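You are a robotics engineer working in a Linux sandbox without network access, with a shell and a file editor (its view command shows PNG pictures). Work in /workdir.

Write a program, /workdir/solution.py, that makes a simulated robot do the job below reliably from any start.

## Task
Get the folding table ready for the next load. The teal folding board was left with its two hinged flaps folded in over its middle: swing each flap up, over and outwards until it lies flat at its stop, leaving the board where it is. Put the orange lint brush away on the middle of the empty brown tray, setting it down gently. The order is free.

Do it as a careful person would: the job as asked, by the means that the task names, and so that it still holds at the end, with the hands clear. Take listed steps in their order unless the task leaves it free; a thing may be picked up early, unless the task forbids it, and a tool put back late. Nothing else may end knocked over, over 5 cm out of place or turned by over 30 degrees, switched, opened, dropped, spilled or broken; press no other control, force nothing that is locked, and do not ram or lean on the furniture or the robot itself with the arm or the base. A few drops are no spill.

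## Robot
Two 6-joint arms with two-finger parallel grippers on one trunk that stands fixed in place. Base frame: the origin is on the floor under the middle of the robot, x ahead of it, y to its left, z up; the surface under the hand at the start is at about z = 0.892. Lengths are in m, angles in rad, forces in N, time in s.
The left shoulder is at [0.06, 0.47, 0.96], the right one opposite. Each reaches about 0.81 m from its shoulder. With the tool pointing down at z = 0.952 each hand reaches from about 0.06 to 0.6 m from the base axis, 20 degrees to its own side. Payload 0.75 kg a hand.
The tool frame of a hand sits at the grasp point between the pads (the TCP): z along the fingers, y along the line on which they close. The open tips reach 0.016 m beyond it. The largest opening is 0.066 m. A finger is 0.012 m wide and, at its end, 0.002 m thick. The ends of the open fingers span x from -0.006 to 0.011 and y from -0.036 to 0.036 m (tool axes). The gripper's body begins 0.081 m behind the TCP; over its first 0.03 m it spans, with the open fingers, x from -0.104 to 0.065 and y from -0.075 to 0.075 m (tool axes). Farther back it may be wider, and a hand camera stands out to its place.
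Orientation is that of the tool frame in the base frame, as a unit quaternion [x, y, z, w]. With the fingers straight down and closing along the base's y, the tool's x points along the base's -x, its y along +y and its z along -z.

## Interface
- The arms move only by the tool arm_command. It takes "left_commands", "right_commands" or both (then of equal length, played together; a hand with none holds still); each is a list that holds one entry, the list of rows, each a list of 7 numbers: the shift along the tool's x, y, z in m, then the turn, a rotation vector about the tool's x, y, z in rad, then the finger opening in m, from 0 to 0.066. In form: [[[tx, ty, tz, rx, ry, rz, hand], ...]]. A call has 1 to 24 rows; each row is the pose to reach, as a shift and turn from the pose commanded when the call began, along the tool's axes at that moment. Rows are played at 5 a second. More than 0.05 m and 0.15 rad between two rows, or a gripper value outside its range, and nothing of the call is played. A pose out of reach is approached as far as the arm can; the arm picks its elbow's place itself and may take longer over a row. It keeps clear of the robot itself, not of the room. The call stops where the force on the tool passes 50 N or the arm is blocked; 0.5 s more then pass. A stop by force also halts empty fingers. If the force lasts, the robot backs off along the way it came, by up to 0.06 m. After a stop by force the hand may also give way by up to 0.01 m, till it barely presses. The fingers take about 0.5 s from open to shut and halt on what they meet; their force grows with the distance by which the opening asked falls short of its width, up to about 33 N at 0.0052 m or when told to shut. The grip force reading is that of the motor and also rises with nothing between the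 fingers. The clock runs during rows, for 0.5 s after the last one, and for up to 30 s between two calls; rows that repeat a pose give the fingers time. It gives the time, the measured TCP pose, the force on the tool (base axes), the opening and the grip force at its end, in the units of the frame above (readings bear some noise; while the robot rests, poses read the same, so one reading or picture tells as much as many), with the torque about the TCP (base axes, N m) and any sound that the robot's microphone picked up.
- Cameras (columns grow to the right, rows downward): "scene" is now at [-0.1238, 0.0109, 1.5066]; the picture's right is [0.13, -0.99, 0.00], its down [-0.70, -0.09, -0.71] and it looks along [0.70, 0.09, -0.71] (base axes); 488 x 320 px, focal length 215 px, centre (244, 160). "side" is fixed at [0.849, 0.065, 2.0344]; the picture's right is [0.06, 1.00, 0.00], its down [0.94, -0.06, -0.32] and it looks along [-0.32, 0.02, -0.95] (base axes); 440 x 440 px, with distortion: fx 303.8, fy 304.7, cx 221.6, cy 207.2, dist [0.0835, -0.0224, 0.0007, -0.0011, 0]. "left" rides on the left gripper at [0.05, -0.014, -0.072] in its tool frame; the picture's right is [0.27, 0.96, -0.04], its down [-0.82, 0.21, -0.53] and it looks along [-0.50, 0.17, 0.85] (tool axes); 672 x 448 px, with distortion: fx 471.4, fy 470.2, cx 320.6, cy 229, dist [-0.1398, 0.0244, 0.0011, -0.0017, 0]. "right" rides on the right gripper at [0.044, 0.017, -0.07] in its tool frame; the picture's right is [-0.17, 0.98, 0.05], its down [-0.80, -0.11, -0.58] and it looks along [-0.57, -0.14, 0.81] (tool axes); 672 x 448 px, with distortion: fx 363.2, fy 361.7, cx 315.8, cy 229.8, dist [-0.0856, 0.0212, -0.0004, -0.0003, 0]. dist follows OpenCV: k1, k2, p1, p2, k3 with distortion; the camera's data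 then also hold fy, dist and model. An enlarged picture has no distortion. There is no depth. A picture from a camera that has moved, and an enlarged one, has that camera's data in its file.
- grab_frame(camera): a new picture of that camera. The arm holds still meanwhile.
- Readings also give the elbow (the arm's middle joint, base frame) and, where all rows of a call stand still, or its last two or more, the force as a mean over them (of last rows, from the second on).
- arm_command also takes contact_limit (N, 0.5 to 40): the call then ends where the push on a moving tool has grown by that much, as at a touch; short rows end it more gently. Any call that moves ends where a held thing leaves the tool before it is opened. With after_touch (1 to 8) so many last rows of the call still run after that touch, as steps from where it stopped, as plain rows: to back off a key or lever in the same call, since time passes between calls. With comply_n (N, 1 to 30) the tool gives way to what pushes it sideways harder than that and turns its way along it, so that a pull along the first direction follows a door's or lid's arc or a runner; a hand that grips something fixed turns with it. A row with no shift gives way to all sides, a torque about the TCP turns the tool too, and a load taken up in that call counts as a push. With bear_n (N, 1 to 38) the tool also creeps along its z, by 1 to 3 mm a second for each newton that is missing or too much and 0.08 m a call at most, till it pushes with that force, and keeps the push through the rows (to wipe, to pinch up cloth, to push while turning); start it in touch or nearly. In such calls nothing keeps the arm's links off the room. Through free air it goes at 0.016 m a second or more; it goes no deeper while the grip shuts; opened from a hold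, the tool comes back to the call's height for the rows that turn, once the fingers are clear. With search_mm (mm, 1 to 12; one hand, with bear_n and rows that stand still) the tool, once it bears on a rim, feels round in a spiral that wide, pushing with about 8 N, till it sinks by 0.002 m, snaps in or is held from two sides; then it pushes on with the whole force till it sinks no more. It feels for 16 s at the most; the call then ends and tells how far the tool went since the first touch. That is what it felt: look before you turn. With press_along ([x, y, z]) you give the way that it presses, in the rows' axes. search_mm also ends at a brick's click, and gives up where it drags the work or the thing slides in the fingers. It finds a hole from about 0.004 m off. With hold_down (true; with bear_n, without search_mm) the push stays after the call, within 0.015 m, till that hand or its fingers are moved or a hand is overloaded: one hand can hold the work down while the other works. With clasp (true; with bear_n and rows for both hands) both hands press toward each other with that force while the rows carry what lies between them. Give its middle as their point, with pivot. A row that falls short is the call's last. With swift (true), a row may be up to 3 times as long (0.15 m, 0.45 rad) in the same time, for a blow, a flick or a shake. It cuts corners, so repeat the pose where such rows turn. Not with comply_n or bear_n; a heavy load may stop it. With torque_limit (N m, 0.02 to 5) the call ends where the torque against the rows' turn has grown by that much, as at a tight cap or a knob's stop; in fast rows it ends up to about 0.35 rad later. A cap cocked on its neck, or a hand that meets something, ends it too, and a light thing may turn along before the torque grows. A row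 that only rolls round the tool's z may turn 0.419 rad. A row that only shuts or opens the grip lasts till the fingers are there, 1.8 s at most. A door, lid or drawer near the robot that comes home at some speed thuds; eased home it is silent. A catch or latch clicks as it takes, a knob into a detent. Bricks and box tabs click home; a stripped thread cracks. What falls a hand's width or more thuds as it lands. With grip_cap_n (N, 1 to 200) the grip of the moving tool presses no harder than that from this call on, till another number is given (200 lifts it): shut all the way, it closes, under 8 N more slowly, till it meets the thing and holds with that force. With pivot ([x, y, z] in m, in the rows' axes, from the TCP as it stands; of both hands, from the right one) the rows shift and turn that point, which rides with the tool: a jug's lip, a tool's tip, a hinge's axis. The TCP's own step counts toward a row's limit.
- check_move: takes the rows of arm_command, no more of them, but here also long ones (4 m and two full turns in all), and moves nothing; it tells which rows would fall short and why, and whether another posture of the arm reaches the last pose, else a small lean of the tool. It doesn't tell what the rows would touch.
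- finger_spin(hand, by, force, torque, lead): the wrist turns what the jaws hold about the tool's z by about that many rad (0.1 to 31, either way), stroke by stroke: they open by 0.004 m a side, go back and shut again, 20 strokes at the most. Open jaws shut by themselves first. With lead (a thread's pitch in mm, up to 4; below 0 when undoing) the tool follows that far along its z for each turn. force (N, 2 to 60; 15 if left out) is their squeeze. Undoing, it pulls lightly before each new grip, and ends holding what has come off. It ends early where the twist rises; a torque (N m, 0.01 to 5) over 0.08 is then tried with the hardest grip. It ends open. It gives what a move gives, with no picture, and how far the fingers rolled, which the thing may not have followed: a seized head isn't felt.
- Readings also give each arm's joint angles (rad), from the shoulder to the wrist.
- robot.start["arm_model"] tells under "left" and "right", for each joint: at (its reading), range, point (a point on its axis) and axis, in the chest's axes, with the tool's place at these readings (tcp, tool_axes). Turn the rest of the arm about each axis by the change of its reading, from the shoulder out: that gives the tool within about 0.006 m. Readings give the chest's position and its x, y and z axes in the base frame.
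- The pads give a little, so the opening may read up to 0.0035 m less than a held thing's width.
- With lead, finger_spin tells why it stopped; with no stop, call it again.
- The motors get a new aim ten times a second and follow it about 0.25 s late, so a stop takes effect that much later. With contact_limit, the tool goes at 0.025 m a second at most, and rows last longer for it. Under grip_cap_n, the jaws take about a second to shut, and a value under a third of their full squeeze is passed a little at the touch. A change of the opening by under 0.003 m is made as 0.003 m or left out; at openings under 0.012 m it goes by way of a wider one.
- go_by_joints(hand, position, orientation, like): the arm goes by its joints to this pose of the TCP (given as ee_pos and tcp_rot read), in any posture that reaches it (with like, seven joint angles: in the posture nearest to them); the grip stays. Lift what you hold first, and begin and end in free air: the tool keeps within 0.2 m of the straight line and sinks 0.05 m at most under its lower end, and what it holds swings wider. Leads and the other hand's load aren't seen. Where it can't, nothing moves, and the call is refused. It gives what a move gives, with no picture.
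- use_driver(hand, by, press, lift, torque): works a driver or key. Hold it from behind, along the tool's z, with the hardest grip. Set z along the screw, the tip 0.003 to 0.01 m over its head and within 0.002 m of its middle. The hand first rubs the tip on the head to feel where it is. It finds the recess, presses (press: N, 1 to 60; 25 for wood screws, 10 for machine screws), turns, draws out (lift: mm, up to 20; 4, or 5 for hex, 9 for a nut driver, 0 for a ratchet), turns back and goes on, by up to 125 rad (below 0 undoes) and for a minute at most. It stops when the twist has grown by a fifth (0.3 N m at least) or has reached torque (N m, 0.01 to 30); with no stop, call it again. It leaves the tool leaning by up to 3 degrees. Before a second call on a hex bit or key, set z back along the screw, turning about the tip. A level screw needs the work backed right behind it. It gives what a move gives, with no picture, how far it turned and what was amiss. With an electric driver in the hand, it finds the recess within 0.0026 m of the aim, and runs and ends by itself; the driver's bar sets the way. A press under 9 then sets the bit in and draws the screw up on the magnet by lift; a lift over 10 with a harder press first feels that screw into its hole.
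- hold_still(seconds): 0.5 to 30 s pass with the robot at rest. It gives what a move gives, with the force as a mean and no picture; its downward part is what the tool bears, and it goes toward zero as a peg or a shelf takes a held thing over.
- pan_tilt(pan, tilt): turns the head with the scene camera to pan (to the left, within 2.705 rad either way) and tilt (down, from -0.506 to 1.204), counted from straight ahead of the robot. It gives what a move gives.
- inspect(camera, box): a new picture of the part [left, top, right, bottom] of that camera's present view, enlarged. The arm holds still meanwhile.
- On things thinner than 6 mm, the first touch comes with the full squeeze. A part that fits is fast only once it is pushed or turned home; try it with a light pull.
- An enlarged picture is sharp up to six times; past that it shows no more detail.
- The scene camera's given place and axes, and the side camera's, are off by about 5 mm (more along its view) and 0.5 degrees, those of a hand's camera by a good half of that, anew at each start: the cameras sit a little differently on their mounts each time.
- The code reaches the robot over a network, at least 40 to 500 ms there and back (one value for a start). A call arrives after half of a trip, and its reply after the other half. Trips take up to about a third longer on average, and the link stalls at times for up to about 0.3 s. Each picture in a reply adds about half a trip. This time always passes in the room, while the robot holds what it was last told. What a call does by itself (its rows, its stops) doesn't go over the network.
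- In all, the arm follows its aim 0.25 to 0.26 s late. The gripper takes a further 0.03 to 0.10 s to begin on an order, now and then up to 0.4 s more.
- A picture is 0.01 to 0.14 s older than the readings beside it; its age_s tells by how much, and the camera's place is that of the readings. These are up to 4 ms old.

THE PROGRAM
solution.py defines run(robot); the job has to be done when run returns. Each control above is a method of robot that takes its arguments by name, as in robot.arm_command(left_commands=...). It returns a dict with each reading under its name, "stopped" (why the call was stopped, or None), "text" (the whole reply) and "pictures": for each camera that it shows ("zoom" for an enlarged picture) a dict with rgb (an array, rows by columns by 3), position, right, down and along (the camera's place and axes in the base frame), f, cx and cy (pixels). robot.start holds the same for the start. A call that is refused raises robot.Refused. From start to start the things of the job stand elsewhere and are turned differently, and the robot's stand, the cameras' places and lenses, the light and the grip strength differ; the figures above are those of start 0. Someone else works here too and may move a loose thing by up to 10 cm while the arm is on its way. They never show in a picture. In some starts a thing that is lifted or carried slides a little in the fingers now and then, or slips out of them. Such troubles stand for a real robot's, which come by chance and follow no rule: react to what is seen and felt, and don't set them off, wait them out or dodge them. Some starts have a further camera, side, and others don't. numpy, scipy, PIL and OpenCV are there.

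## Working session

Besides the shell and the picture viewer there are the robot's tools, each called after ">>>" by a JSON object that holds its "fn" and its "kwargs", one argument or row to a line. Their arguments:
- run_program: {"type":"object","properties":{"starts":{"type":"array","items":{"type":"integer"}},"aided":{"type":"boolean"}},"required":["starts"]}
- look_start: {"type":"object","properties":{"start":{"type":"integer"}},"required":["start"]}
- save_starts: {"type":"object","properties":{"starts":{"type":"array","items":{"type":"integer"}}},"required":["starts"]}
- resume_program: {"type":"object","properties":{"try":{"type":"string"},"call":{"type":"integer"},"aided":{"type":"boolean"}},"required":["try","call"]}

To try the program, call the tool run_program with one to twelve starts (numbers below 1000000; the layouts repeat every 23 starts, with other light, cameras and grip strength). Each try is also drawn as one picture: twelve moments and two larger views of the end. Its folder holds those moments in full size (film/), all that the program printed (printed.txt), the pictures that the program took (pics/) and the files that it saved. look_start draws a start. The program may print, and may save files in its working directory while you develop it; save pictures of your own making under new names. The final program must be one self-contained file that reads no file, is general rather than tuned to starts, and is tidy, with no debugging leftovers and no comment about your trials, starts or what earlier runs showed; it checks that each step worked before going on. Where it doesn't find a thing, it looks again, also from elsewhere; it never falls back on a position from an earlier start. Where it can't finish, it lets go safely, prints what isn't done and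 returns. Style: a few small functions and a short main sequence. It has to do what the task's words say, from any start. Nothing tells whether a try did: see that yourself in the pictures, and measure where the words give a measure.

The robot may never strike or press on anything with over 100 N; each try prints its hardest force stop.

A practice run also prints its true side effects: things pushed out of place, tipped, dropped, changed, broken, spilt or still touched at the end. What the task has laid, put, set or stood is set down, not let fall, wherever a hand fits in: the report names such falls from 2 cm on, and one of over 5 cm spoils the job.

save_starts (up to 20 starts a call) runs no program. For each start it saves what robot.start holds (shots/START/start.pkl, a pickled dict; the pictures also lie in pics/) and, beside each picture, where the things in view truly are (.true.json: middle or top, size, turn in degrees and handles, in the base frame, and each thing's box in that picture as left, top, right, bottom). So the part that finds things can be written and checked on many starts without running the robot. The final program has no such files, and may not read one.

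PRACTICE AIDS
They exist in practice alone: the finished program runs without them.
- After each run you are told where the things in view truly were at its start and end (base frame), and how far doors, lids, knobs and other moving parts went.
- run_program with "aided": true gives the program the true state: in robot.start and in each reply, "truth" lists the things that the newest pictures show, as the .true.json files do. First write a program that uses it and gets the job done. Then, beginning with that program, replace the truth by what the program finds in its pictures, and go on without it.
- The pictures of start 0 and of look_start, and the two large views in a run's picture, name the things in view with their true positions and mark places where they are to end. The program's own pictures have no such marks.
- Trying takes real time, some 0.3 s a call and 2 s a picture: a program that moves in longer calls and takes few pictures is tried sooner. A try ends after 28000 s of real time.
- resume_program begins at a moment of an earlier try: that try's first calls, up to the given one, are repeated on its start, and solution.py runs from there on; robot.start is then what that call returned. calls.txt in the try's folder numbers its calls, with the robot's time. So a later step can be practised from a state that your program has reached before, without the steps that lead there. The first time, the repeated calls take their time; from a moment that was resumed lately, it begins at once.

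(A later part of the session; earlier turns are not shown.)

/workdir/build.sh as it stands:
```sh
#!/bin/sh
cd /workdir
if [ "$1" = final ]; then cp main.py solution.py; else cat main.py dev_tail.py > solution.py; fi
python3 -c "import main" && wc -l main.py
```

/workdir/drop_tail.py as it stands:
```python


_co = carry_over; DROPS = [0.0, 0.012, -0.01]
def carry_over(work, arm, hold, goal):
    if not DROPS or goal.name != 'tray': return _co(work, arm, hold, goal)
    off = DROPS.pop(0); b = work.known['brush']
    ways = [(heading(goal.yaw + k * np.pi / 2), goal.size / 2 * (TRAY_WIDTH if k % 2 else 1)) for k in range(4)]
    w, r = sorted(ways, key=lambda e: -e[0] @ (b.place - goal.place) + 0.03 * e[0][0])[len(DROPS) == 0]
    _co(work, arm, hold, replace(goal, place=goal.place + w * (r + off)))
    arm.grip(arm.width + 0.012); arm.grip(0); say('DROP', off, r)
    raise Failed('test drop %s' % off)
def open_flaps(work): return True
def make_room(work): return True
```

```bash
cd /workdir && sed -n 1,480p main.py
```

```text
"""Puts the lint brush on the middle of the tray and opens both flaps of the folding board.

Things are found by fitting their shapes to coloured outlines in the pictures. The board, seen by the
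head and by both hands, gives the table's height and the errors of the joints and cameras. A flap is
led over between the half-open fingers and slides off the lower finger onto the table. A cup that
stands where a flap has to lie is first slid aside by the little that it takes.
"""
import itertools
from dataclasses import dataclass, replace

import cv2
import numpy as np
from scipy.optimize import least_squares
from scipy.spatial import ConvexHull
from scipy.spatial.distance import cdist
from scipy.spatial.transform import Rotation

UP = np.array([0.0, 0.0, 1.0])
SIDES = {"left": 1, "right": -1}

# The arm (m, rad). Joints: waist, shoulder, elbow, forearm roll, wrist bend, tool roll.
SHOULDER, REST = np.array([0.06, 0.47, 0.96]), np.array([0.0, -0.5, 1.43, 0.0, 1.75, 0.0])
UPPER_ARM, FOREARM, HAND, CRANK = 0.3059, 0.3, 0.1998, 0.196
JOINT_LOW, JOINT_HIGH = np.array([[-2.0, -1.7, 0.4, -2.6, 0.2, -2.9], [2.0, 1.21, 2.9, 2.6, 2.1, 2.9]])
# Likely errors: of each camera's place, then of the head camera's direction or of the arm's joint readings.
ARM_DOUBT = [0.0, 0.0, 0.0, 0.01, 0.006, 0.005, 0.035, 0.035, 0.045]
DOUBTS = {"scene": [0.005, 0.005, 0.008, 0.01, 0.01, 0.01], "left": ARM_DOUBT, "right": ARM_DOUBT}

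# The gripper, in tool axes (m).
OPEN, TIP, TAPER = 0.066, 0.016, 0.23
FINGER = np.array([[x, y, TIP] for x in (-0.003, 0.0067) for y in (0.033, 0.035)]
                  + [[x, y, -0.03] for x in (-0.0175, 0.0165) for y in (0.0365, 0.0536)])
BODY = np.array([[x, y, z] for x in (-0.022, 0.022) for y in np.linspace(-0.075, 0.075, 7) for z in (-0.081, -0.11)]
                + [[x, y, z] for x, z in ((-0.104, -0.081), (-0.06, -0.081), (-0.11, -0.13), (0.065, -0.06),
                                          (0.065, -0.11), (-0.04, -0.2), (0.04, -0.2)) for y in (-0.035, 0, 0.035)])

# The board, in units of the distance between its hinges.
BOARD_LENGTH, HINGE_HEIGHT, FLAP_WIDTH, FLAP_OFFSET, PLATE = 3.04, 0.067, 0.729, 0.044, 0.02
# Flap angles (rad) count from flat and open; at BALANCED a flap's weight is over its hinge.
FLAT, NEARLY_FLAT, BALANCED, FOLDED = np.radians([4.0, 32.0, 97.0, 160.0])

# The brush and the tray, in units of their lengths.
BRUSH_WIDTH, BRISTLES, GRIP_HEIGHT, BRUSH_HEIGHT = 0.367, 0.11, 0.205, 0.3
TRAY_WIDTH, TRAY_FLOOR, TRAY_HEIGHT = 0.65, 0.02, 0.07
# The height (m) at which the fingers clear the other things that lie about near the board.
LITTER = 0.02

# Handling (m): the way in along the fingers, a carry's height, a slide in the grip, the brush's leeway on the tray.
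HOVER, LIFT, SLIDE, CENTRED = 0.06, 0.043, 0.01, 0.014
# The room that the fingers leave a flap while leading it, and while going on.
PLAY, WIDE_PLAY = 0.014, 0.026
# Where the finger that bears a flap has its tip, from the near outer corner: along the board and toward the hinge.
GOING_ON, LIFTING, UPRIGHT = np.array([(0.017, 0.018), (0.029, 0.026), (0.027, 0.013)])
LANDINGS = np.array([(0.013, 0.024), (0.035, 0.013), (0.013, 0.052), (0.065, 0.013)])
# How far a cup may be slid, and how far its rim may stand over a flap's place: freely, and to be eased off by the flap.
NUDGE, OVERHANG, GRAZE = 0.039, 0.009, 0.019
IMPOSSIBLE = 1000.0


class Failed(Exception):
    """A step did not work out."""


# ---------------------------------------------------------------- shapes

def heading(yaw):
    return np.array([np.cos(yaw), np.sin(yaw), 0.0])


def grid(*values):
    return np.array(list(itertools.product(*values)), float)


def rounded_box(width, bottom, top, radius):
    signs = grid(*[(-1, 1)] * 3)
    core = signs * (np.array([1, width, top - bottom]) / 2 - radius) + UP * (top + bottom) / 2
    bulge = grid(*[(0, 1)] * 3)[1:]
    bulge *= radius / np.linalg.norm(bulge, axis=1, keepdims=True)
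    return (core[:, None] + signs[:, None] * bulge).reshape(-1, 3)


def board_shape(board):
    plate = grid((0, BOARD_LENGTH), (0.026, FLAP_WIDTH), (-PLATE / 2, PLATE / 2)) - FLAP_OFFSET * UP
    flaps = [(Rotation.from_rotvec([angle, 0, 0]).apply(plate) + [0, 0.5, HINGE_HEIGHT]) * [1, sign, 1]
             for sign, angle in ((1, board.left), (-1, board.right))]
    return [grid((0, BOARD_LENGTH), (-0.473, 0.473), (0.004, 0.037))] + flaps


SHAPES = {"board": board_shape,
          "brush": lambda brush: [rounded_box(BRUSH_WIDTH, BRISTLES + brush.shade, BRUSH_HEIGHT, 0.06)],
          "tray": lambda _: [rounded_box(TRAY_WIDTH, 0.0, TRAY_HEIGHT, 0.02)],
          "cup": lambda _: [np.array([(0.5 + 0.1 * z) * heading(yaw) + z * UP
                                      for yaw, z in grid(np.arange(0, 6.2, 0.2), (0, 1.4))])]}
USUAL_SIZE = {"board": 0.165, "brush": 0.12, "tray": 0.2}
FOOTPRINT = {"board": 4.5, "brush": 0.5, "tray": 0.68}


@dataclass(frozen=True)
class Thing:
    """A thing on the table. Its place is under its middle; the board's is under its near end."""
    name: str
    place: np.ndarray
    yaw: float
    size: float
    left: float = FOLDED  # the board's flaps
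    right: float = FOLDED - 0.33
    shade: float = 0.0  # how far up from its bristles the brush is too dark to look orange
    pitch: float = 0.0  # of a brush with one end up on something

    @property
    def turn(self):
        return Rotation.from_euler("ZY", [self.yaw, self.pitch])

    def changed(self, by):
        form = by[3:] + [self.yaw, self.size, self.left, self.right, self.shade]
        return Thing(self.name, self.place + by[:3], *form, self.pitch)

    def at_height(self, height, eye):
        """The thing that looks the same from the eye but stands at that height."""
        scale = (height - eye[2]) / (self.place[2] - eye[2])
        return replace(self, place=eye + scale * (self.place - eye), size=scale * self.size)

    def placed(self, points):
        return self.place + self.size * (self.turn.apply(points) + abs(self.pitch) / 2 * UP)

    def parts(self):
        """Corner points of each convex part, in the base frame."""
        return [self.placed(part) for part in SHAPES[self.name](self)]

    def apart(self, other):
        return np.linalg.norm((self.place - other.place)[:2])


def shoulder(side):
    return SHOULDER * [1, SIDES[side], 1]


def tool_poses(side, joints):
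    waist, lift, elbow, *wrist = np.atleast_2d(joints).T[:6]
    upper_arm, forearm = (Rotation.from_euler("ZY", np.c_[waist, lift + bend]) for bend in (CRANK, elbow))
    turns = forearm * Rotation.from_euler("ZYZ", np.transpose(wrist))
    links = upper_arm.apply(UPPER_ARM * UP) + forearm.apply(FOREARM * UP) + turns.apply(HAND * UP)
    return shoulder(side) + links, turns


def postures(side, places, turns):
    """Joint angles for the poses; toward one that is too far, the arm stretches just past its limit."""
    x, y, z = np.atleast_2d(places - turns.apply(HAND * UP) - shoulder(side)).T
    stretch = (x * x + y * y + z * z - UPPER_ARM ** 2 - FOREARM ** 2) / (2 * UPPER_ARM * FOREARM)
    waist, bend = np.arctan2(y, x), np.maximum(np.arccos(stretch.clip(-1, 1)), JOINT_LOW[2] - CRANK - 0.03)
    lean = np.arctan2(np.hypot(x, y), z) - np.arctan2(FOREARM * np.sin(bend), UPPER_ARM + FOREARM * np.cos(bend))
    wrist = Rotation.from_euler("ZY", np.c_[waist, lean + bend]).inv() * turns
    return np.c_[waist, lean - CRANK, bend + CRANK, wrist.as_euler("ZYZ")]


# ---------------------------------------------------------------- seeing

def white_of(picture):
    paleness = picture["rgb"].min(axis=2)
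    return np.median(picture["rgb"][paleness >= np.percentile(paleness, 85)], axis=0)


class View:
    """A picture, balanced on the white of the table top, with its camera and, for a hand's, the arm's joints."""

    def __init__(self, camera, picture, white, joints):
        self.camera, self.joints, self.focal = camera, joints, picture["f"]
        self.given = np.array(picture["position"]), np.array([picture["right"], picture["down"], picture["along"]]).T
        self.place, self.axes = self.given
        self.lens = np.array([[self.focal, 0, picture["cx"] - 0.5],
                              [0, picture.get("fy", self.focal), picture["cy"] - 0.5], [0, 0, 1]])
        self.distortion = np.array(picture.get("dist", np.zeros(5)), float)
        self.image = cv2.GaussianBlur(np.float32(picture["rgb"] / white), (0, 0), 0.8)
        hue, saturation, value = cv2.split(cv2.cvtColor(self.image, cv2.COLOR_RGB2HSV))
        red, _, blue = cv2.split(self.image)
        warm = (abs(hue - 29) < 20) & (saturation > 0.2) & (value > 0.22)
        vivid = value * (1 + saturation) > 1.19
        teal = (abs(hue - 186) < 24) & (saturation > 0.32 - 0.1 * value) & (value > 0.15)
        near_teal = cv2.dilate(np.uint8(teal), np.ones((3, 3), np.uint8)) > 0
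        self.masks = {"board": teal, "brush": warm & vivid, "tray": warm & ~vivid & (value < 0.85),
                      "cup": (abs(red - 0.7) < 0.18) & (abs(blue - 1.12 * red) < 0.1 * red),
                      "robot": (value < 0.36) & (value * saturation < 0.11),
                      "litter": (self.image.min(axis=2) < 0.7) & ~near_teal}

    def correct(self, error):
        """Puts the camera where it really is, given its errors as listed in DOUBTS."""
        place, axes = self.given
        if self.camera == "scene":
            self.place, turn = place + axes @ error[:3], Rotation.from_rotvec(axes @ error[3:])
        else:
            (read, real), turns = tool_poses(self.camera, [self.joints, self.joints + error[3:]])
            turn = turns[1] * turns[0].inv()
            self.place = real + turn.apply(place - read) + turns[1].apply(error[:3])
        self.axes = turn.as_matrix() @ axes
        return self

    def pixels(self, points):
        local = (points - self.place) @ self.axes @ self.lens.T
        return local[..., :2] / local[..., 2:]

    def rays(self, pixels):
        """Image-plane coordinates of pixels, free of the lens."""
        return cv2.undistortPoints(np.float64(pixels).reshape(-1, 1, 2), self.lens, self.distortion)[:, 0]

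    def on_plane(self, pixels, height):
        ways = np.c_[self.rays(pixels), np.ones(len(pixels))] @ self.axes.T
        return self.place + ways * (height - self.place[2]) / np.minimum(ways[:, 2:], -0.05)

    def frame_around(self, thing):
        pixels = self.pixels(np.vstack(thing.parts()))
        corners = np.clip([pixels.min(axis=0) - 12, pixels.max(axis=0) + 12], 0, self.image.shape[1::-1])
        return corners.astype(int).ravel().tolist()

    def litter(self, points):
        """For rows of points: 0 where the picture shows bare table or the board, else 1."""
        pixels = np.float32(self.pixels(points))
        return cv2.remap(np.float32(self.masks["litter"]), pixels, None, cv2.INTER_LINEAR, borderValue=1)

    def blobs(self, name):
        mask = cv2.morphologyEx(np.uint8(self.masks[name]), cv2.MORPH_OPEN, np.ones((3, 3), np.uint8))
        contours = cv2.findContours(mask, cv2.RETR_EXTERNAL, cv2.CHAIN_APPROX_NONE)[0]
        return [contour[:, 0] for contour in contours if len(contour) >= 20]

    def outline(self, name, blobs, most=400):
        """Rays through the blobs' edges, leaving out where something hides the thing or the picture ends."""
        if not blobs:
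            raise Failed(f"the {name} is not where it was expected")
        pixels = np.vstack(blobs)
        along = np.vstack([np.roll(blob, -3, 0) - np.roll(blob, 3, 0) for blob in blobs])
        outward = along[:, ::-1] * [-1, 1] / (np.linalg.norm(along, axis=1, keepdims=True) + 1e-9)

        def sample(layer, offsets, beyond):
            at = np.float32(pixels[:, None] + outward[:, None] * np.array(offsets)[:, None])
            return cv2.remap(np.float32(layer), at, None, cv2.INTER_LINEAR, borderValue=beyond)

        free = sample(self.masks["robot"] | self.masks["brush"] | self.masks[name], [3, 4, 5], 1).max(axis=1) < 0.5
        colours = sample(self.image, np.linspace(-2, 3, 11), 0)
        contrast = np.einsum("nkc,nc->nk", colours - colours[:, -1:], colours[:, 0] - colours[:, -1])
        inside = np.clip(contrast / (contrast[:, :1] + 1e-9), 0, 1).sum(axis=1, keepdims=True)
        edge = (pixels + outward * (inside / 2 - 2.25))[free]
        if len(edge) < 15:
            raise Failed(f"the {name} is hidden")
        return self.rays(edge[::1 + len(edge) // most])

    def misses(self, parts, rays):
        """By how many pixels each ray passes outside the parts' silhouette."""
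        distances = []
        for part in parts:
            local = (part - self.place) @ self.axes
            flat = local[:, :2] / np.maximum(local[:, 2:], 0.005)
            hull = flat[cv2.convexHull(np.float32(flat), returnPoints=False)[:, 0]]
            edges = np.roll(hull, -1, 0) - hull
            normals = edges[:, ::-1] * [1, -1] / (np.linalg.norm(edges, axis=1, keepdims=True) + 1e-12)
            distances.append((rays @ normals.T - (hull * normals).sum(axis=1)).max(axis=1))
        return self.focal * np.min(distances, axis=0)


def fit(misses, spread):
    """The change, likely within spread, that best removes the misses; its cost; the share that then fits."""
    spread = np.array(spread, float)
    basis = np.diag(spread)[:, spread > 0]

    def residuals(x, tolerance):
        miss = misses(basis @ x) / tolerance
        return np.r_[np.sign(miss) * np.sqrt(0.4 * np.log1p(miss ** 2)), x]

    x = np.zeros(basis.shape[1])
    for tolerance in (20, 6, 2):
        result = least_squares(residuals, x, args=(tolerance,), max_nfev=25, ftol=1e-4)
        x = result.x
    return basis @ x, result.cost, np.mean(abs(misses(basis @ x)) < 3)


def detect(view, name, table):
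    """Rough guesses at a thing: whole patches of its colour and size with table around them, the likeliest first."""
    size, found = USUAL_SIZE[name], []
    for blob in view.blobs(name):
        edge = view.on_plane(blob, table + 0.02)
        patch, around = np.float32(edge[:, :2]), edge + 0.35 * (edge - edge.mean(axis=0))
        oddness = abs(np.log(1e-6 + cv2.contourArea(cv2.convexHull(patch)) / (FOOTPRINT[name] * size ** 2)))
        littered = (name != "brush") * view.litter(around[None]).mean()
        whole = np.all((0 < blob) & (blob + 1 < view.image.shape[1::-1]))
        at_hand = 0.1 < patch[:, 0].min() < 0.75 and abs(patch[:, 1]).min() < 1.1
        if whole and at_hand and oddness < 0.95 and littered < 0.75:
            middle, (length, width), degrees = cv2.minAreaRect(patch)
            yaw = (np.radians(degrees) + (length > width) * np.pi / 2) % np.pi - np.pi / 2
            place = np.array([*middle, table]) - (name == "board") * heading(yaw) * max(length, width) / 2
            found.append((oddness + littered, Thing(name, place, yaw, size)))
    return [thing for _, thing in sorted(found, key=lambda entry: entry[0])]


def detect_cups(view, table):
    """The small clear cups in a picture, each placed by the near half of its foot."""
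    for blob in view.blobs("cup"):
        patch = np.float32(view.on_plane(blob, table)[:, :2])
        ranges = np.linalg.norm(patch - view.place[:2], axis=1)
        middle, radius = cv2.minEnclosingCircle(patch[ranges < ranges.min() + 0.023])
        if 0.019 < radius < 0.031 and cv2.contourArea(patch) > 0.0025:
            yield Thing("cup", np.array([*middle, table]), 0, 2 * radius)


def outline_near(view, thing, slack):
    """The outline of the larger patches of the thing's colour that lie mostly within the slack (m) around it."""
    slack *= view.focal / np.linalg.norm(thing.place - view.place)
    blobs = [blob for blob in view.blobs(thing.name) if np.median(view.misses(thing.parts(), view.rays(blob))) < slack]
    return view.outline(thing.name, [blob for blob in blobs if len(blob) > 0.25 * max(map(len, blobs))])


def match(view, guess, slack):
    """The thing near the guess that explains its outline in the picture best."""
    rays, spread = outline_near(view, guess, slack), [0.05, 0.05, 0, 0.3, 0.01]
    if guess.name == "board":
        guesses = [guess] + [replace(guess, left=left, right=right) for left, right in grid(*[(0, BALANCED, 2.6)] * 2)]
        spread += [0.1, 0.1, 0]
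    else:
        pitches = np.linspace(-0.2, 0.2, 5) if guess.name == "brush" else [0]
        guesses = [replace(guess, place=guess.place + shift * guess.size * heading(guess.yaw), pitch=pitch)
                   for shift, pitch in grid((0, -0.3, 0.3), pitches)]
        spread += [0, 0, 0.03]
    fits = []
    for start in guesses:
        change, cost, share = fit(lambda by: view.misses(start.changed(by).parts(), rays), spread)
        unlikeliness = (cost + 3) * (2 if start.pitch else 1) + 60 * np.linalg.norm(change[:2])
        fits.append((unlikeliness, share, start.changed(change)))
    _, share, thing = min(fits, key=lambda entry: entry[0])
    if share < 0.6 or not 0.78 < thing.size / USUAL_SIZE[thing.name] < 1.25:
        raise Failed(f"nothing in view has the shape of the {guess.name}")
    return thing


def camera_slip(views):
    """How far a hand's camera sits off its given place, judged by the open fingers in its pictures."""
    outlines = []
    for view in views:
        (place,), turns = tool_poses(view.camera, view.joints)
        fingers = [place + turns[0].apply(FINGER * [1, sign, 1]) for sign in (1, -1)]
        rays = view.outline("robot", view.blobs("robot"), most=4000)
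        near_tips = cdist(rays, view.rays(view.pixels(np.array(fingers)[:, 0]))).min(axis=1) < 0.3
        outlines.append((view, turns[0], fingers, rays[near_tips & (abs(view.misses(fingers, rays)) < 50)]))
    return fit(lambda slip: np.hstack([view.misses(fingers - turn.apply(slip), rays)
                                       for view, turn, fingers, rays in outlines]), [0.003] * 3)[0]


# ---------------------------------------------------------------- planning

def tightness(margin, ample):
    """A cost that is 0 for an ample margin, 1 for none, and prohibitive beyond."""
    return np.maximum(1 - margin / ample, 0) ** 2 + IMPOSSIBLE * (margin < 0)


def strain(side, places, turns):
    joints = postures(side, places, turns)
    return tightness(np.minimum(joints - JOINT_LOW, JOINT_HIGH - joints), 0.3).sum(axis=1)


def carried(points, places, turns):
    """Where points of the tool lie at each of the poses."""
    return np.atleast_2d(places)[:, None] + points @ turns.as_matrix().transpose(0, 2, 1)


def finger_points(openings):
    closed_by = np.reshape(np.maximum(OPEN - openings, 0), (-1, 1, 1)) * [0, 0.5, 0]
    finger = np.vstack(np.linspace(FINGER[:4], 1.5 * FINGER[4:] - 0.5 * FINGER[:4], 11)) - closed_by
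    return np.concatenate([finger, finger * [1, -1, 1]], axis=1)


def clearance(points, parts):
    """For rows of points: how far the nearest one stays outside the convex parts."""
    faces = [np.unique(ConvexHull(part).equations.round(5), axis=0) for part in parts]
    return np.min([(points @ face[:, :3].T + face[:, 3]).max(axis=-1).min(axis=-1) for face in faces], axis=0)


def intrusion(thing, board):
    """How far a thing stands out over the place that the open board takes up."""
    half = 0.5 + FLAP_WIDTH
    return -clearance(np.vstack(thing.parts()), [board.placed(grid((0, BOARD_LENGTH), (-half, half), (-1, 1)))])


def surroundings(board):
    """The room on either side of the open board, in which tall things may stand."""
    return [board.placed(grid((0.45, 4), (1.25 * sign, 3 * sign), (0, 0.6))) for sign in (1, -1)]


def crowding(places, turns, board, others):
    """How near the gripper's body comes to the board, to other parts and to what lies on the table."""
    body = carried(BODY, places, turns)
    above_table = body[..., 2].min(axis=1) - board.place[2] - 0.02
    return 2 * tightness(np.minimum(clearance(body, board.parts() + others) - 0.005, above_table), 0.02)


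def plan_view(side, board, swivel):
    """A pose from which the hand's camera sees the board's near end past the fingers, swivelled about it."""
    target = board.place + 0.02 * UP
    toward = target - shoulder(side)
    yaw, dip, height = grid(np.linspace(-1.4, 1.4, 29), np.linspace(0.3, 1.3, 11), np.linspace(0.17, 0.32, 6)).T
    turns = Rotation.from_euler("ZYZ", np.c_[yaw, np.pi / 2 + dip, yaw / 2 + swivel])
    sight = turns.apply([-0.15, 0, 1])
    distance = height / -sight[:, 2]
    places, wanted = target - distance[:, None] * sight, 0.7 * np.arctan2(toward[1], toward[0]) + swivel
    costs = strain(side, places, turns) + 4 * abs(distance) + 3 * (dip - 1) ** 2 + 3 * (yaw - wanted) ** 2
    if costs.min() >= IMPOSSIBLE:
        raise Failed(f"the {side} hand gets no view of the board")
    return places[costs.argmin()], turns[costs.argmin()]


def grasp_cost(side, place, turns, board):
    fingers = carried(finger_points(OPEN), place, turns)
    return (np.max([strain(side, place + way, turns) for way in (0, -turns.apply(HOVER * UP), LIFT * UP)], axis=0)
            + crowding(place, turns, board, surroundings(board))
            + tightness(clearance(fingers, board.parts()) + 0.002, 0.015))


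def plan_drop(side, holds, brush, goal, board):
    """For each way to hold the brush: the least cost of setting it down along the goal, and its yaw then."""
    askew = np.tile(np.linspace(-1, 1, 7), 2)
    yaws = goal.yaw + np.repeat([0, np.pi], 7) + askew * (0.45 if goal.name == "tray" else 1.3)
    place = goal.place + GRIP_HEIGHT * brush.size * UP
    costs = [grasp_cost(side, place, Rotation.from_euler("Z", yaw) * holds, board) + 0.5 * off ** 2
             for yaw, off in zip(yaws, askew)]
    return np.min(costs, axis=0), yaws[np.argmin(costs, axis=0)]


def plan_grasp(brush, goal, board):
    """The cost of taking the brush to the goal, the arm for it, and its tool's orientation relative to the brush."""
    end, cant, lean = grid((0, np.pi), np.linspace(-0.24, 0.24, 7), np.linspace(-0.9, 0.9, 19)).T
    holds, plans = Rotation.from_euler("ZXY", np.c_[end, cant, np.pi + lean]), []
    for side in SIDES:
        costs = (grasp_cost(side, brush.placed(GRIP_HEIGHT * UP), brush.turn * holds, board)
                 + plan_drop(side, holds, brush, goal, board)[0] + 1.5 * lean ** 2 + 40 * cant ** 2)
        plans.append((costs.min(), side, holds[costs.argmin()]))
    return min(plans)


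def plan_carry(arm, hold, brush, goal, board):
    """Places and orientations, from where the brush is held to the goal, that keep it level and off the board."""
    (cost,), (yaw,) = plan_drop(arm.side, Rotation.concatenate([hold]), brush, goal, board)
    if cost >= IMPOSSIBLE:
        raise Failed(f"the {goal.name} is out of reach")
    (start, turn), end = arm.pose(), goal.place + GRIP_HEIGHT * brush.size * UP
    too_near = max((start - board.place) @ heading(board.yaw) + 0.8 * brush.size, 0)
    places, turns = np.linspace(start - too_near * heading(board.yaw), end, 9), [turn]
    guides = np.linspace(arm.joints, postures(arm.side, end, Rotation.from_euler("Z", yaw) * hold)[0], 9)
    level = Rotation.from_euler("Z", np.arange(0, 2 * np.pi, 0.02)[:, None]) * hold
    for place, guide in zip(places, guides):
        costs = cdist(postures(arm.side, place, level), [guide])[:, 0] + 0.1 * strain(arm.side, place, level)
        turns.append(level[costs.argmin()])
    return np.vstack([start, places]), Rotation.concatenate(turns)


def flap_frame(board, flap, angle):
    """A flap's near outer corner, the ways along its edges from there, and the normal that is up when it lies open."""
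    along, outward = heading(board.yaw), SIDES[flap] * heading(board.yaw + np.pi / 2)
    radial, normal = outward * np.cos(angle) + UP * np.sin(angle), UP * np.cos(angle) - outward * np.sin(angle)
    corner = board.place + board.size * (outward / 2 + HINGE_HEIGHT * UP + FLAP_WIDTH * radial - FLAP_OFFSET * normal)
    return corner, np.array([along, -radial]), normal


def fork_poses(board, flap, angle, play, tip, aims, flip):
    """For fingers along each of the aims, with a flap between them: poses, openings and shifts that draw them off."""
    corner, edges, normal = flap_frame(board, flap, angle)
    below = normal if normal[2] < 0 else -normal
    sine = (aims @ below)[:, None]
    cosine = np.sqrt(1 + 1e-9 - sine ** 2)
    inward, closing = (aims - sine * below) / cosine, (below - sine * aims) / cosine
    askew = np.arccos(np.clip(inward @ edges.T, 0.05, 1))
    overlap = (tip / np.cos(askew) + 0.008 * np.tan(askew)).min(axis=1, keepdims=True)
    room, slant = play + PLATE * board.size, overlap * sine / cosine
    openings = (room + abs(slant)) / cosine
    places = corner + tip @ edges + below * (room / 2 + np.maximum(slant, 0)) - closing * openings / 2 - TIP * aims
    closing *= flip * normal @ below
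    turns = Rotation.from_matrix(np.dstack([np.cross(closing, aims), closing, aims]))
    return places, turns, openings[:, 0], -inward * (overlap + 0.01)


def off_the_table(work, places, turns, openings):
    """The places, raised so far that the fingers clear the table and whatever lies on it."""
    fingers = carried(finger_points(openings), places, turns)
    floor = work.table + LITTER * work.overview.litter(fingers * [1, 1, 0] + (work.table + LITTER) * UP)
    return places + np.outer((floor - fingers[..., 2]).max(axis=1, initial=0), UP)
```

```bash
cd /workdir && sed -n 480,940p main.py
```

```text
def plan_swing(work, side, flap, stations, flip):
    """The least cost of leading a flap through stations (angle, play, tip), and the fingers' aim at each."""
    board = work.known["board"]
    others = surroundings(board) + work.obstacles()
    aims = Rotation.from_euler("ZY", grid(np.linspace(-1.5, 1.5, 31), np.linspace(0.1, 1.2, 12))).apply([1, 0, 0])
    fixed = [part for part, name in zip(board.parts(), ("middle", *SIDES)) if name != flap]
    totals, before, links = np.zeros(len(aims)), None, []
    for index, (angle, play, tip) in enumerate(stations):
        places, turns, openings, away = fork_poses(board, flap, angle, play, tip, aims, flip)
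        joints = postures(side, places, turns)
        if index:
            steps = totals[:, None] + 2 * cdist(before, joints, "sqeuclidean")
            totals, links = steps.min(axis=0), [steps.argmin(axis=0)] + links
        totals += tightness(OPEN - openings, 0.04) + 60 * (openings - play) * (angle > BALANCED + 0.25)
        for wanted in [places] if 0 < index < len(stations) - 1 else [places, places + away]:
            at = off_the_table(work, wanted, turns, openings)
            fingers = carried(finger_points(openings), at, turns)
            totals += (strain(side, at, turns) + crowding(at, turns, replace(board, **{flap: angle}), others)
                       + 4 * tightness(clearance(fingers, fixed + others) - 0.003, 0.01)
                       + 70 * (angle == 0) * (fingers[..., 2].min(axis=1) - work.table))
        if totals.min() >= IMPOSSIBLE:
            return IMPOSSIBLE, None
        before = joints
    chosen = list(itertools.accumulate(links, lambda later, link: link[later], initial=totals.argmin()))
    return totals.min(), aims[chosen[::-1]]


def bearing_tip(angle, landing):
    """The tip slips outward as the flap rises and backward as it sinks, so that it never shoves the board."""
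    if angle > np.pi / 2:
        return UPRIGHT + np.clip((angle - BALANCED) / 0.7, 0, 1) * (LIFTING - UPRIGHT)
    return landing + 0.014 * np.sin(angle) * (landing == landing.min())


def choose_swing(work, flap):
    """The arm and its path, onto a flap and off again, to lay it flat or, if that is too far, stand it upright."""
    board, plans = work.known["board"], []
    start = getattr(board, flap)
    strokes = [(0, tip) for tip in LANDINGS] + [(BALANCED - 0.06, UPRIGHT)] * int(start > BALANCED + 0.25)
    for (end, landing), side, flip in itertools.product(strokes, SIDES, (1, -1)):
        angles = np.linspace(start, end, int((start - end) / 0.18) + 2)
        stations = [(angle, PLAY, bearing_tip(angle, landing)) for angle in angles]
        stations.insert(0, (start, WIDE_PLAY, GOING_ON if start > np.pi / 2 else landing))
        cost, aims = plan_swing(work, side, flap, stations, flip)
        plans.append((cost + 8 * (end > 0) + 20 * np.linalg.norm(landing - UPRIGHT), side, stations, aims, flip))
    cost, side, stations, aims, flip = min(plans, key=lambda plan: plan[0])
    if cost >= IMPOSSIBLE:
        raise Failed(f"no hand gets at the {flap} flap")
    places, turns, openings, aways = zip(*[fork_poses(board, flap, *station, aim[None], flip)
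                                           for station, aim in zip(stations, aims)])
    places = np.vstack([places[0] + aways[0], *places, places[-1] + aways[-1]])
    turns, openings = Rotation.concatenate([turns[0], *turns, turns[-1]]), np.pad(np.hstack(openings), 1, "edge")
    return work.arms[side], off_the_table(work, places, turns, openings), turns, openings


def plan_nudge(work, cup, farthest):
    """The arm, the path and the orientation with which the side of the shut fingers slides a cup off a flap's place."""
    board = work.known["board"]
    sign = np.sign((cup.place - board.place) @ heading(board.yaw + np.pi / 2))
    askew, dip, height, lead = grid(np.linspace(-0.8, 0.8, 33), np.linspace(0.35, 0.85, 26), (0.03, 0.038, 0.046),
                                    np.linspace(-0.008, 0.012, 11)).T
    turns = Rotation.from_euler("ZYZ", np.c_[board.yaw + askew, np.pi / 2 + dip, np.full_like(dip, sign * np.pi / 2)])
    outward = np.cos(askew - sign * TAPER)
    length = np.minimum((intrusion(cup, board) - OVERHANG + 0.003) / outward, farthest)
    beside_fingers = [0.6 * cup.size + 0.01, 0, TIP] + np.outer(lead, [TAPER, 0, -1])
    touch = cup.place + height[:, None] * UP - turns.apply(beside_fingers)
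    path = np.array([touch - turns.apply([0.015, 0, 0]), touch + length[:, None] * turns.apply([1, 0, 0])])
    costs = (sum(crowding(at, turns, board, work.obstacles()) for at in path) + 100 * (length + height - 6 * lead)
             + 4 * tightness(GRAZE - intrusion(cup, board) + length * outward, 0.014))
    costs = np.array([costs + sum(strain(side, at, turns) for at in path) for side in SIDES])
    side, best = np.unravel_index(costs.argmin(), costs.shape)
    if costs.min() >= IMPOSSIBLE or farthest < 0.003:
        raise Failed("the cup cannot be slid farther aside")
    return list(work.arms.values())[side], path[:, best], turns[best]


def bare_spot(work):
    """The emptiest place on the table that both arms reach."""
    spots = grid(np.linspace(0.34, 0.44, 6), np.linspace(-0.04, 0.04, 5), [work.table])
    around = grid(*[np.linspace(-0.065, 0.065, 9)] * 2, [0])
    stretch = cdist(spots, [shoulder(side) for side in SIDES]).max(axis=1)
    return Thing("spot", spots[np.argmin(work.overview.litter(spots[:, None] + around).mean(axis=1) + stretch)], 0, 0)


# ---------------------------------------------------------------- the robot

class Arm:
    """One arm, moved to real poses in spite of its joints' offsets and lag."""

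    def __init__(self, robot, side):
        self.robot, self.side, self.offsets = robot, side, np.zeros(6)
        self.read(robot.start)
        self.command, self.ways, self.resting = np.r_[self.joints, OPEN], np.zeros(6), False

    def read(self, reply):
        mirror = -SIDES[self.side]
        self.joints = np.delete(reply[f"{self.side}_joint angles"], 2) * [mirror, 1, 1, mirror, 1, mirror]
        self.width = reply[f"{self.side}_gripper_width"]

    def pose(self):
        places, turns = tool_poses(self.side, self.joints + self.offsets)
        return places[0], turns[0]

    def postures(self, places, turns):
        return np.clip(postures(self.side, places, turns), JOINT_LOW - 0.03, JOINT_HIGH + 0.02) - self.offsets

    def lag(self, joints):
        """How far each joint stays behind its command, by weight and friction, after turning the way it last did."""
        places, turns = tool_poses(self.side, joints)
        lever = np.linalg.norm((places - turns.apply(HAND / 2 * UP) - shoulder(self.side))[0, :2])
        weight = np.array([0, 0.003 - 0.053 * lever, -0.006, 0, -0.002, 0])
        friction = np.array([0.003, 0.004 + 0.028 * lever, 0.0075, 0.0035, 0.004, 0.004])
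        return weight + friction * self.ways

    def play(self, commands):
        """Plays rows of joint angles and an opening."""
        self.resting = False
        for rows in np.array_split(commands, (len(commands) + 23) // 24):
            places, turns = tool_poses(self.side, np.vstack([self.command, rows]))
            back = turns[0].inv()
            moves = np.c_[back.apply(places[1:] - places[0]), (back * turns[1:]).as_rotvec(), rows[:, 6].clip(0, OPEN)]
            reply = self.robot.arm_command(**{f"{self.side}_commands": [moves.tolist()]})
            self.read(reply)
            self.command = rows[-1]
            if reply["stopped"] or "out of reach" in reply["text"]:
                self.command[:6] = self.joints
                raise Failed(f"the {self.side} arm fell short ({reply['stopped'] or 'out of reach'})")

    def follow(self, goals, pace, openings=None):
        """Goes through postures at a pace (m per row), taking up a joint's friction before it turns back."""
        commands, before = [self.command], self.joints
        openings = np.broadcast_to(self.command[6] if openings is None else openings, len(goals))
        for goal, opening in zip(goals, openings):
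            self.ways = np.clip(self.ways + (goal - before) / 0.003, -1, 1)
            for joints, grip, stride in ((before, commands[-1][6], 0.03), (goal, opening, pace)):
                command = np.r_[joints + self.lag(joints), grip]
                start, end = tool_poses(self.side, [commands[-1], command])[0]
                rows = max(np.linalg.norm(end - start) / stride, abs(command - commands[-1]).sum() / 0.13,
                           abs(grip - commands[-1][6]) / stride)
                if rows > 0.2 or joints is goal:
                    commands += list(np.linspace(commands[-1], command, int(rows) + 2)[1:])
            before = goal
        self.play(np.array(commands[1:]))

    def move(self, place, turn, pace=0.02, opening=None):
        """Goes to a pose along a straight line."""
        start = self.pose()[0]
        shares = np.linspace(0, 1, int(np.linalg.norm(place - start) / 0.08) + 2)[1:, None]
        between = self.joints + self.offsets + shares * (self.postures(place, turn) - self.joints)
        self.follow(self.postures(start + shares * (place - start), tool_poses(self.side, between)[1]), pace, opening)

    def meets_something(self, start, end, turn, stride):
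        """Goes along a line in strides until the tool stays a whole one behind; tells whether it did."""
        length = np.linalg.norm(end - start)
        for goal in np.linspace(start, end, round(length / stride + 0.25) + 1)[1:]:
            self.move(goal, turn, pace=stride / 2)
            if (goal - self.pose()[0]) @ (end - start) > stride * length:
                return True
        return False

    def grip(self, opening):
        self.play(np.tile(np.r_[self.command[:6], opening], (3, 1)))

    def rest(self):
        """Backs off along the fingers, opens them, rises and goes out of the way."""
        if self.resting:
            return
        place, turn = self.pose()
        backed = self.postures(place - turn.apply(HOVER * UP), turn)[0]
        self.follow([backed, backed + [0, -0.3, 0.17, 0, 0, 0]], 0.02, [self.command[6], OPEN])
        places, turns = tool_poses(self.side, REST)
        self.read(self.robot.go_by_joints(hand=self.side, position=places[0].tolist(),
                                          orientation=turns[0].as_quat().tolist(), like=np.insert(REST, 2, 0).tolist()))
        self.command, self.ways, self.resting = np.r_[REST, OPEN], np.zeros(6), True


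class Workplace:
    """The robot with what it has seen of the table."""

    def __init__(self, robot):
        self.robot, self.known, self.overview = robot, {}, None
        self.arms = {side: Arm(robot, side) for side in SIDES}
        self.errors = {camera: np.zeros(len(doubt)) for camera, doubt in DOUBTS.items()}
        self.whites = {camera: white_of(robot.start["pictures"][camera]) for camera in DOUBTS}
        self.table = min(arm.pose()[0][2] for arm in self.arms.values()) - 0.22

    def view(self, camera, frame=None):
        reply = self.robot.inspect(camera=camera, box=frame) if frame else self.robot.grab_frame(camera=camera)
        (picture,) = reply["pictures"].values()
        if not frame and white_of(picture).min() > 0.75 * self.whites[camera].min():
            self.whites[camera] = white_of(picture)
        joints = self.arms[camera].joints if camera in SIDES else None
        return View(camera, picture, self.whites[camera], joints).correct(self.errors[camera])

    def outlooks(self, first):
        """Views to search in: of a given hand; of the head as it stands, turned and enlarged; of both hands."""
        if first:
            yield self.view(first)
        for pan in (None, 0.55, -0.55, 0.0):
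            if pan is not None:
                self.robot.pan_tilt(pan=pan, tilt=0.75)
            self.overview = self.view("scene")
            yield self.overview
        for left in (0, 0.25, 0.5):
            frame = np.array([left, 0.25, left + 0.5, 0.7]) * np.tile(self.overview.image.shape[1::-1], 2)
            yield self.view("scene", frame.astype(int).tolist())
        yield from map(self.view, SIDES)

    def find(self, name, hand=None):
        """Searches for a thing and measures it, in an enlarged picture if the head has seen it."""
        for view in self.outlooks(hand):
            for guess in filter(None, [self.known.get(name), *detect(view, name, self.table)]):
                try:
                    thing = match(view, guess, 0.14 if name == "board" else 0.05)
                    if view.camera == "scene":
                        thing = match(self.view("scene", self.overview.frame_around(thing)), thing, 0.015)
                except Failed:
                    continue
                self.known[name] = thing
                return thing
        raise Failed(f"the {name} is nowhere to be seen")

    def obstacles(self):
        """A box around the brush, once it has been seen."""
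        box = grid((-0.5, 0.5), (-BRUSH_WIDTH / 2, BRUSH_WIDTH / 2), (0, BRUSH_HEIGHT))
        return [self.known["brush"].placed(box)] if "brush" in self.known else []

    def confirm(self, name, slack, hand=None):
        """Looks at a thing again as the hand gets to it."""
        expected, seen = self.known[name], self.find(name, hand)
        if seen.apart(expected) > slack or abs(seen.yaw - expected.yaw) > 12 * slack:
            raise Failed(f"the {name} is no longer where it was")
        return seen


# ---------------------------------------------------------------- the job

def calibrate(work):
    """Finds the table's height and the errors of cameras and joints that make all views of the board agree."""
    board = work.find("board")
    views, slips = [work.view("scene", work.overview.frame_around(board))], {"scene": np.zeros(3)}
    for side, arm in work.arms.items():
        for swivel in (-0.55, 0, 0.55):
            arm.move(*plan_view(side, board, swivel), pace=0.03)
            views.append(work.view(side))
        slips[side] = camera_slip(views[-3:])
        arm.rest()
    outlines = [outline_near(view, board, 0.08) for view in views]

    def unpack(change):
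        errors = dict(zip(DOUBTS, np.split(change[8:], [6, 15])))
        return board.changed(change[:8]), {name: np.r_[by[:3] + slips[name], by[3:]] for name, by in errors.items()}

    def misses(change):
        thing, errors = unpack(change)
        parts = thing.parts()
        return np.hstack([view.correct(errors[view.camera]).misses(parts, rays) for view, rays in zip(views, outlines)])

    change, _, share = fit(misses, np.hstack([[0.05, 0.05, 0.05, 0.05, 0.02, 0.1, 0.1, 0], *DOUBTS.values()]))
    if share < 0.7:
        raise Failed("the views of the board do not agree")
    work.known["board"], work.errors = unpack(change)
    work.table = work.known["board"].place[2]
    for side, arm in work.arms.items():
        arm.offsets = work.errors[side][3:]
    return True


def holds_brush(arm, brush):
    return abs(arm.width - BRUSH_WIDTH * brush.size) < 0.012


def grip_point(work):
    """Where to take the brush: by the tray, so high up that the fingers cannot catch the rim."""
    tray, place = work.known["tray"], work.known["brush"].placed(GRIP_HEIGHT * UP)
    if clearance(place[None], tray.parts()) < 0.6 * OPEN:
        place[2] = max(place[2], tray.placed(TRAY_HEIGHT * UP)[2] + TIP + 0.003)
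    return place


def take_brush(work, arm, hold):
    """Checks the brush from just above and grips it by its long sides."""
    turn = work.known["brush"].turn * hold
    arm.move(grip_point(work) - turn.apply(HOVER * UP) + 0.08 * UP, turn, pace=0.03)
    for gap, pace, slack in ((HOVER, 0.02, 0.025), (0.042, 0.008, 0.008)):
        arm.move(grip_point(work) - turn.apply(gap * UP), turn, pace)
        turn = work.confirm("brush", slack, arm.side).turn * hold
    if arm.meets_something(arm.pose()[0], grip_point(work), turn, stride=0.011):
        raise Failed("the fingers did not get down beside the brush")
    arm.grip(0)
    if not holds_brush(arm, work.known["brush"]):
        arm.grip(OPEN)
        raise Failed("the grip missed the brush")


def hang(work, arm, hold):
    """How far the foot of the held brush is below the grasp point, seen by the hand's camera, for it may slide."""
    (place, turn), view = arm.pose(), work.view(arm.side)
    yaw, pitch, _ = (turn * hold.inv()).as_euler("ZYX")
    brush = replace(work.known["brush"], yaw=yaw, pitch=pitch)
    brush = replace(brush, place=brush.place + place - brush.placed(GRIP_HEIGHT * UP))
    try:
        rays = outline_near(view, brush, 0.03)
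    except Failed:
        return place[2] - brush.place[2] + SLIDE
    sides = ConvexHull(rays).equations
    rays = rays[(rays @ sides[:, :2].T + sides[:, 2]).max(axis=1) > -0.01]  # not the edges of the fingers' shadow
    change = fit(lambda by: view.misses(brush.changed(by).parts(), rays), [0.01, 0.01, SLIDE, 0.1, 0, 0, 0, 0])[0]
    return place[2] - brush.place[2] - min(change[2], 0.005)


def carry_over(work, arm, hold, goal):
    """Lifts the brush and takes it above the goal, checking its hang once it is up and again short of the goal."""
    brush = work.known["brush"]
    places, turns = plan_carry(arm, hold, brush, goal, work.known["board"])
    short = np.sum(np.linalg.norm(places - places[-1], axis=1) > 0.17)
    for leg in filter(len, np.split(np.arange(len(places)), [1, max(short, 1)])):
        depth = hang(work, arm, hold)
        if depth > BRUSH_HEIGHT * brush.size + 0.7 * TIP and short:
            raise Failed("the brush needs a new grip")
        places[:, 2] = work.table + LIFT + depth
        arm.follow(arm.postures(places[leg], turns[leg]), pace=0.018)
        if not holds_brush(arm, brush):
            raise Failed("the brush slipped out of the fingers")


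def set_down(arm, height):
    """Lowers the tool to the height at which the brush should bear, and on until it does; eases off and lets go."""
    place, turn = arm.pose()
    place[2] = min(height + 0.004, place[2])
    arm.move(place, turn, pace=0.003)
    arm.meets_something(place, place - 0.028 * UP, turn, stride=0.004)
    arm.move(*arm.pose())
    arm.grip(min(arm.width + 0.018, OPEN))


def put_brush_away(work):
    """Tells whether the brush lies on the middle of the tray; if not, takes it there or to the other arm."""
    tray, brush = work.find("tray"), work.find("brush")
    floor = work.table + TRAY_FLOOR * tray.size * (brush.apart(tray) < tray.size / 3)
    work.known["brush"] = brush = brush.at_height(floor, work.overview.place)
    if brush.apart(tray) < CENTRED:
        return True
    for goal in (tray, bare_spot(work)):
        cost, side, hold = plan_grasp(brush, goal, work.known["board"])
        if cost < IMPOSSIBLE:
            break
    else:
        raise Failed("the brush is out of reach")
    arm = work.arms[side]
    take_brush(work, arm, hold)
    try:
        carry_over(work, arm, hold, goal)
        if goal is tray and work.find("tray").apart(tray) > 0.008:
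            carry_over(work, arm, hold, work.known["tray"])
    finally:
        if holds_brush(arm, brush):
            set_down(arm, work.table + TRAY_FLOOR * tray.size + hang(work, arm, hold))
    return False


def make_room(work):
    """Tells whether the flaps' places are free of cups; if not, slides the cup just far enough."""
    board = replace(work.find("board"), left=0, right=0)
    cups = list(detect_cups(work.view("scene", work.overview.frame_around(board)), work.table))
    if not cups:
        work.known.pop("cup", None)
        return True
    work.known["cup"] = cup = max(cups, key=lambda cup: intrusion(cup, board))
    if intrusion(cup, board) < OVERHANG:
        return True
    arm, (start, end), turn = plan_nudge(work, cup, NUDGE - cup.apart(work.known.setdefault("cup at first", cup)))
    arm.move(start - turn.apply(0.08 * UP) + 0.1 * UP, turn, pace=0.03, opening=0)
    arm.move(start - turn.apply(0.05 * UP), turn, pace=0.015)
    arm.move(start, turn, pace=0.006)
    arm.move(end, turn, pace=0.002)
    arm.move(start, turn, pace=0.006)
    return False


def swing(work, flap):
    """Slips the fingers over a flap's edge, leads it round its hinge and draws them off again."""
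    arm, places, turns, openings = choose_swing(work, flap)
    above = places[0] - turns[0].apply(HOVER * UP) + 0.02 * UP
    arm.move(above + 0.05 * UP, turns[0], pace=0.03)
    arm.move(above, turns[0])
    work.confirm("board", 0.008)
    arm.move(places[0], turns[0], pace=0.01, opening=openings[0])
    arm.move(places[1], turns[1], pace=0.005)
    for part in np.array_split(np.arange(2, len(places) - 1), (len(places) - 1) // 3):
        arm.follow(arm.postures(places[part], turns[part]), 0.008, openings[part])
        if np.linalg.norm(arm.pose()[0] - places[part[-1]]) > 0.015:
            raise Failed(f"something holds the {flap} flap back")
    arm.move(places[-1], turns[-1], pace=0.002)


def press(work, flap):
    """Eases a flap that has stopped short down with a fingertip, where a swing would end."""
    arm, places, turns, openings = choose_swing(work, flap)
    board = work.known["board"]
    raised, flat = (flap_frame(board, flap, angle)[0] for angle in (getattr(board, flap), 0))
    above = places[-2] + raised - flat + 0.02 * UP
    arm.move(above + 0.06 * UP, turns[-2], pace=0.03, opening=openings[-2])
    arm.move(above, turns[-2], pace=0.01)
    if arm.meets_something(above, places[-2] + 0.003 * UP, turns[-2], stride=0.015):
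        raise Failed(f"something lies under the {flap} flap")


def open_flaps(work):
    """Tells whether both flaps lie flat; if not, swings the uppermost one on."""
    board = work.find("board")
    raised = sorted((angle < NEARLY_FLAT, angle, flap) for flap in SIDES if (angle := getattr(board, flap)) > FLAT)
    if not raised:
        return True
    for name in {"brush", "cup"} & set(work.known):
        if intrusion(work.known[name], board) > GRAZE:
            raise Failed(f"the {name} is in a flap's way")
    nearly_flat, _, flap = raised[0]
    (press if nearly_flat else swing)(work, flap)
    return False


def clear_hands(work):
    for arm in work.arms.values():
        arm.rest()
    return True


def complete(work, step, rounds):
    """Repeats a step, each time from clear hands, until it finds its work done or keeps meeting the same trouble."""
    troubles = []
    for _ in range(rounds):
        try:
            if clear_hands(work) and step(work):
                return True
        except (Failed, work.robot.Refused) as trouble:
            print(f"Trouble: {trouble}.")
            troubles.append(str(trouble))
            if troubles.count(str(trouble)) > rounds / 3:
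                break
    return False


def run(robot):
    work = Workplace(robot)
    flaps_flat = brush_away = False
    if complete(work, calibrate, 4):
        complete(work, put_brush_away, 14)
        complete(work, make_room, 3)
        flaps_flat = complete(work, open_flaps, 8)
        brush_away = complete(work, put_brush_away, 8)
    complete(work, clear_hands, 6)
    if not flaps_flat:
        print("Not done: the flaps of the folding board do not both lie flat.")
    if not brush_away:
        print("Not done: the lint brush is not on the middle of the tray.")
```

```bash
cd /workdir && ./build.sh && cat drop_tail.py >> solution.py && cat lg.sh && cat sm.py
```

```text
937 main.py
#!/bin/sh
sed -e 's/  */ /g' -e 's/\[ /[/g' -e 's/ \]/]/g' -e "s/[,']//g" -e 's/ F \[[^]]*\]//' -e 's/\([[ -]\)0\./\1./g' -e 's/ w .06[56][0-9]//' -e 's/ share 1.00//' /workdir/runs/$1/dev.txt | grep -v "\] grab_frame [a-z]*$\|\] inspect scene$" | cut -c1-260
import pickle,sys,glob,re,numpy as np,truth
from main import *
np.set_printoptions(precision=0,suppress=True,linewidth=200)
for d in sorted(sum([glob.glob('runs/%s*'%a) for a in sys.argv[1:]],[]),key=lambda d:(d[:8],int(d.split('start')[1]))):
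    L=pickle.load(open(d+'/log.pkl','rb'));first={};last={};F=0
    for k,kw,r in L:
        if isinstance(r,dict):
            for t in r.get('truth',[]):
                key=t['name']
                if key in('sock pair','room key card','laundry token'):
                    c=[k for k in first if k.startswith(key) and np.linalg.norm(np.subtract(last[k]['centre'],t['centre']))<0.04];key=c[0] if c else key+str(len(first))
                first.setdefault(key,t);last[key]=t
            if k=='arm_command': F=max(F,*[np.linalg.norm(r[s+'_wrist_force']) for s in SIDES])
    txt=open(d+'/dev.txt').read();o=d[5:]+' F%.0f cal %s'%(F,re.findall(r'CAL.*?share (\S+)',txt))
    if first:
        (a,b,u,*_),(A,B,U,*_)=truth.board(first),truth.board(last)
        o+=' board %s %.1fdeg brush %s'%(((A+B-a-b)/2*1e3)[:2],np.degrees(np.cross(u,U)[2]),(np.subtract(last['lint brush']['centre'],last['amenity tray']['centre'])*1e3)[:2])
        for k in first:
            if 'flap' in k or 'brush' in k or 'token' in k or 'coin' in k or 'board' in k: continue
            m=np.linalg.norm(np.subtract(last[k]['centre'],first[k]['centre']))*1e3;y=(last[k].get('yaw',0)-first[k].get('yaw',0)+180)%360-180
            if m>2.5 or abs(y)>2: o+=' %s:%.0fmm/%.0f'%(k.split()[-1] if 'sock' not in k else 'sock',m,y)
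    sh=[(m,float(s)) for m,s in re.findall(r'match (\w+) .*share (\S+)',txt) if float(s)<0.8]
    print(o,'|',' '.join(f[0]+':'+p for f,p in re.findall(r'PLAN swing (\w+) (\S+)',txt)),'|',' '.join(g+s[0] for g,s in re.findall(r'PLAN grasp (\w).*?\] \S+ (\w+)',txt)),'| fails',txt.count('match failed'),sh[:4] or '')
```

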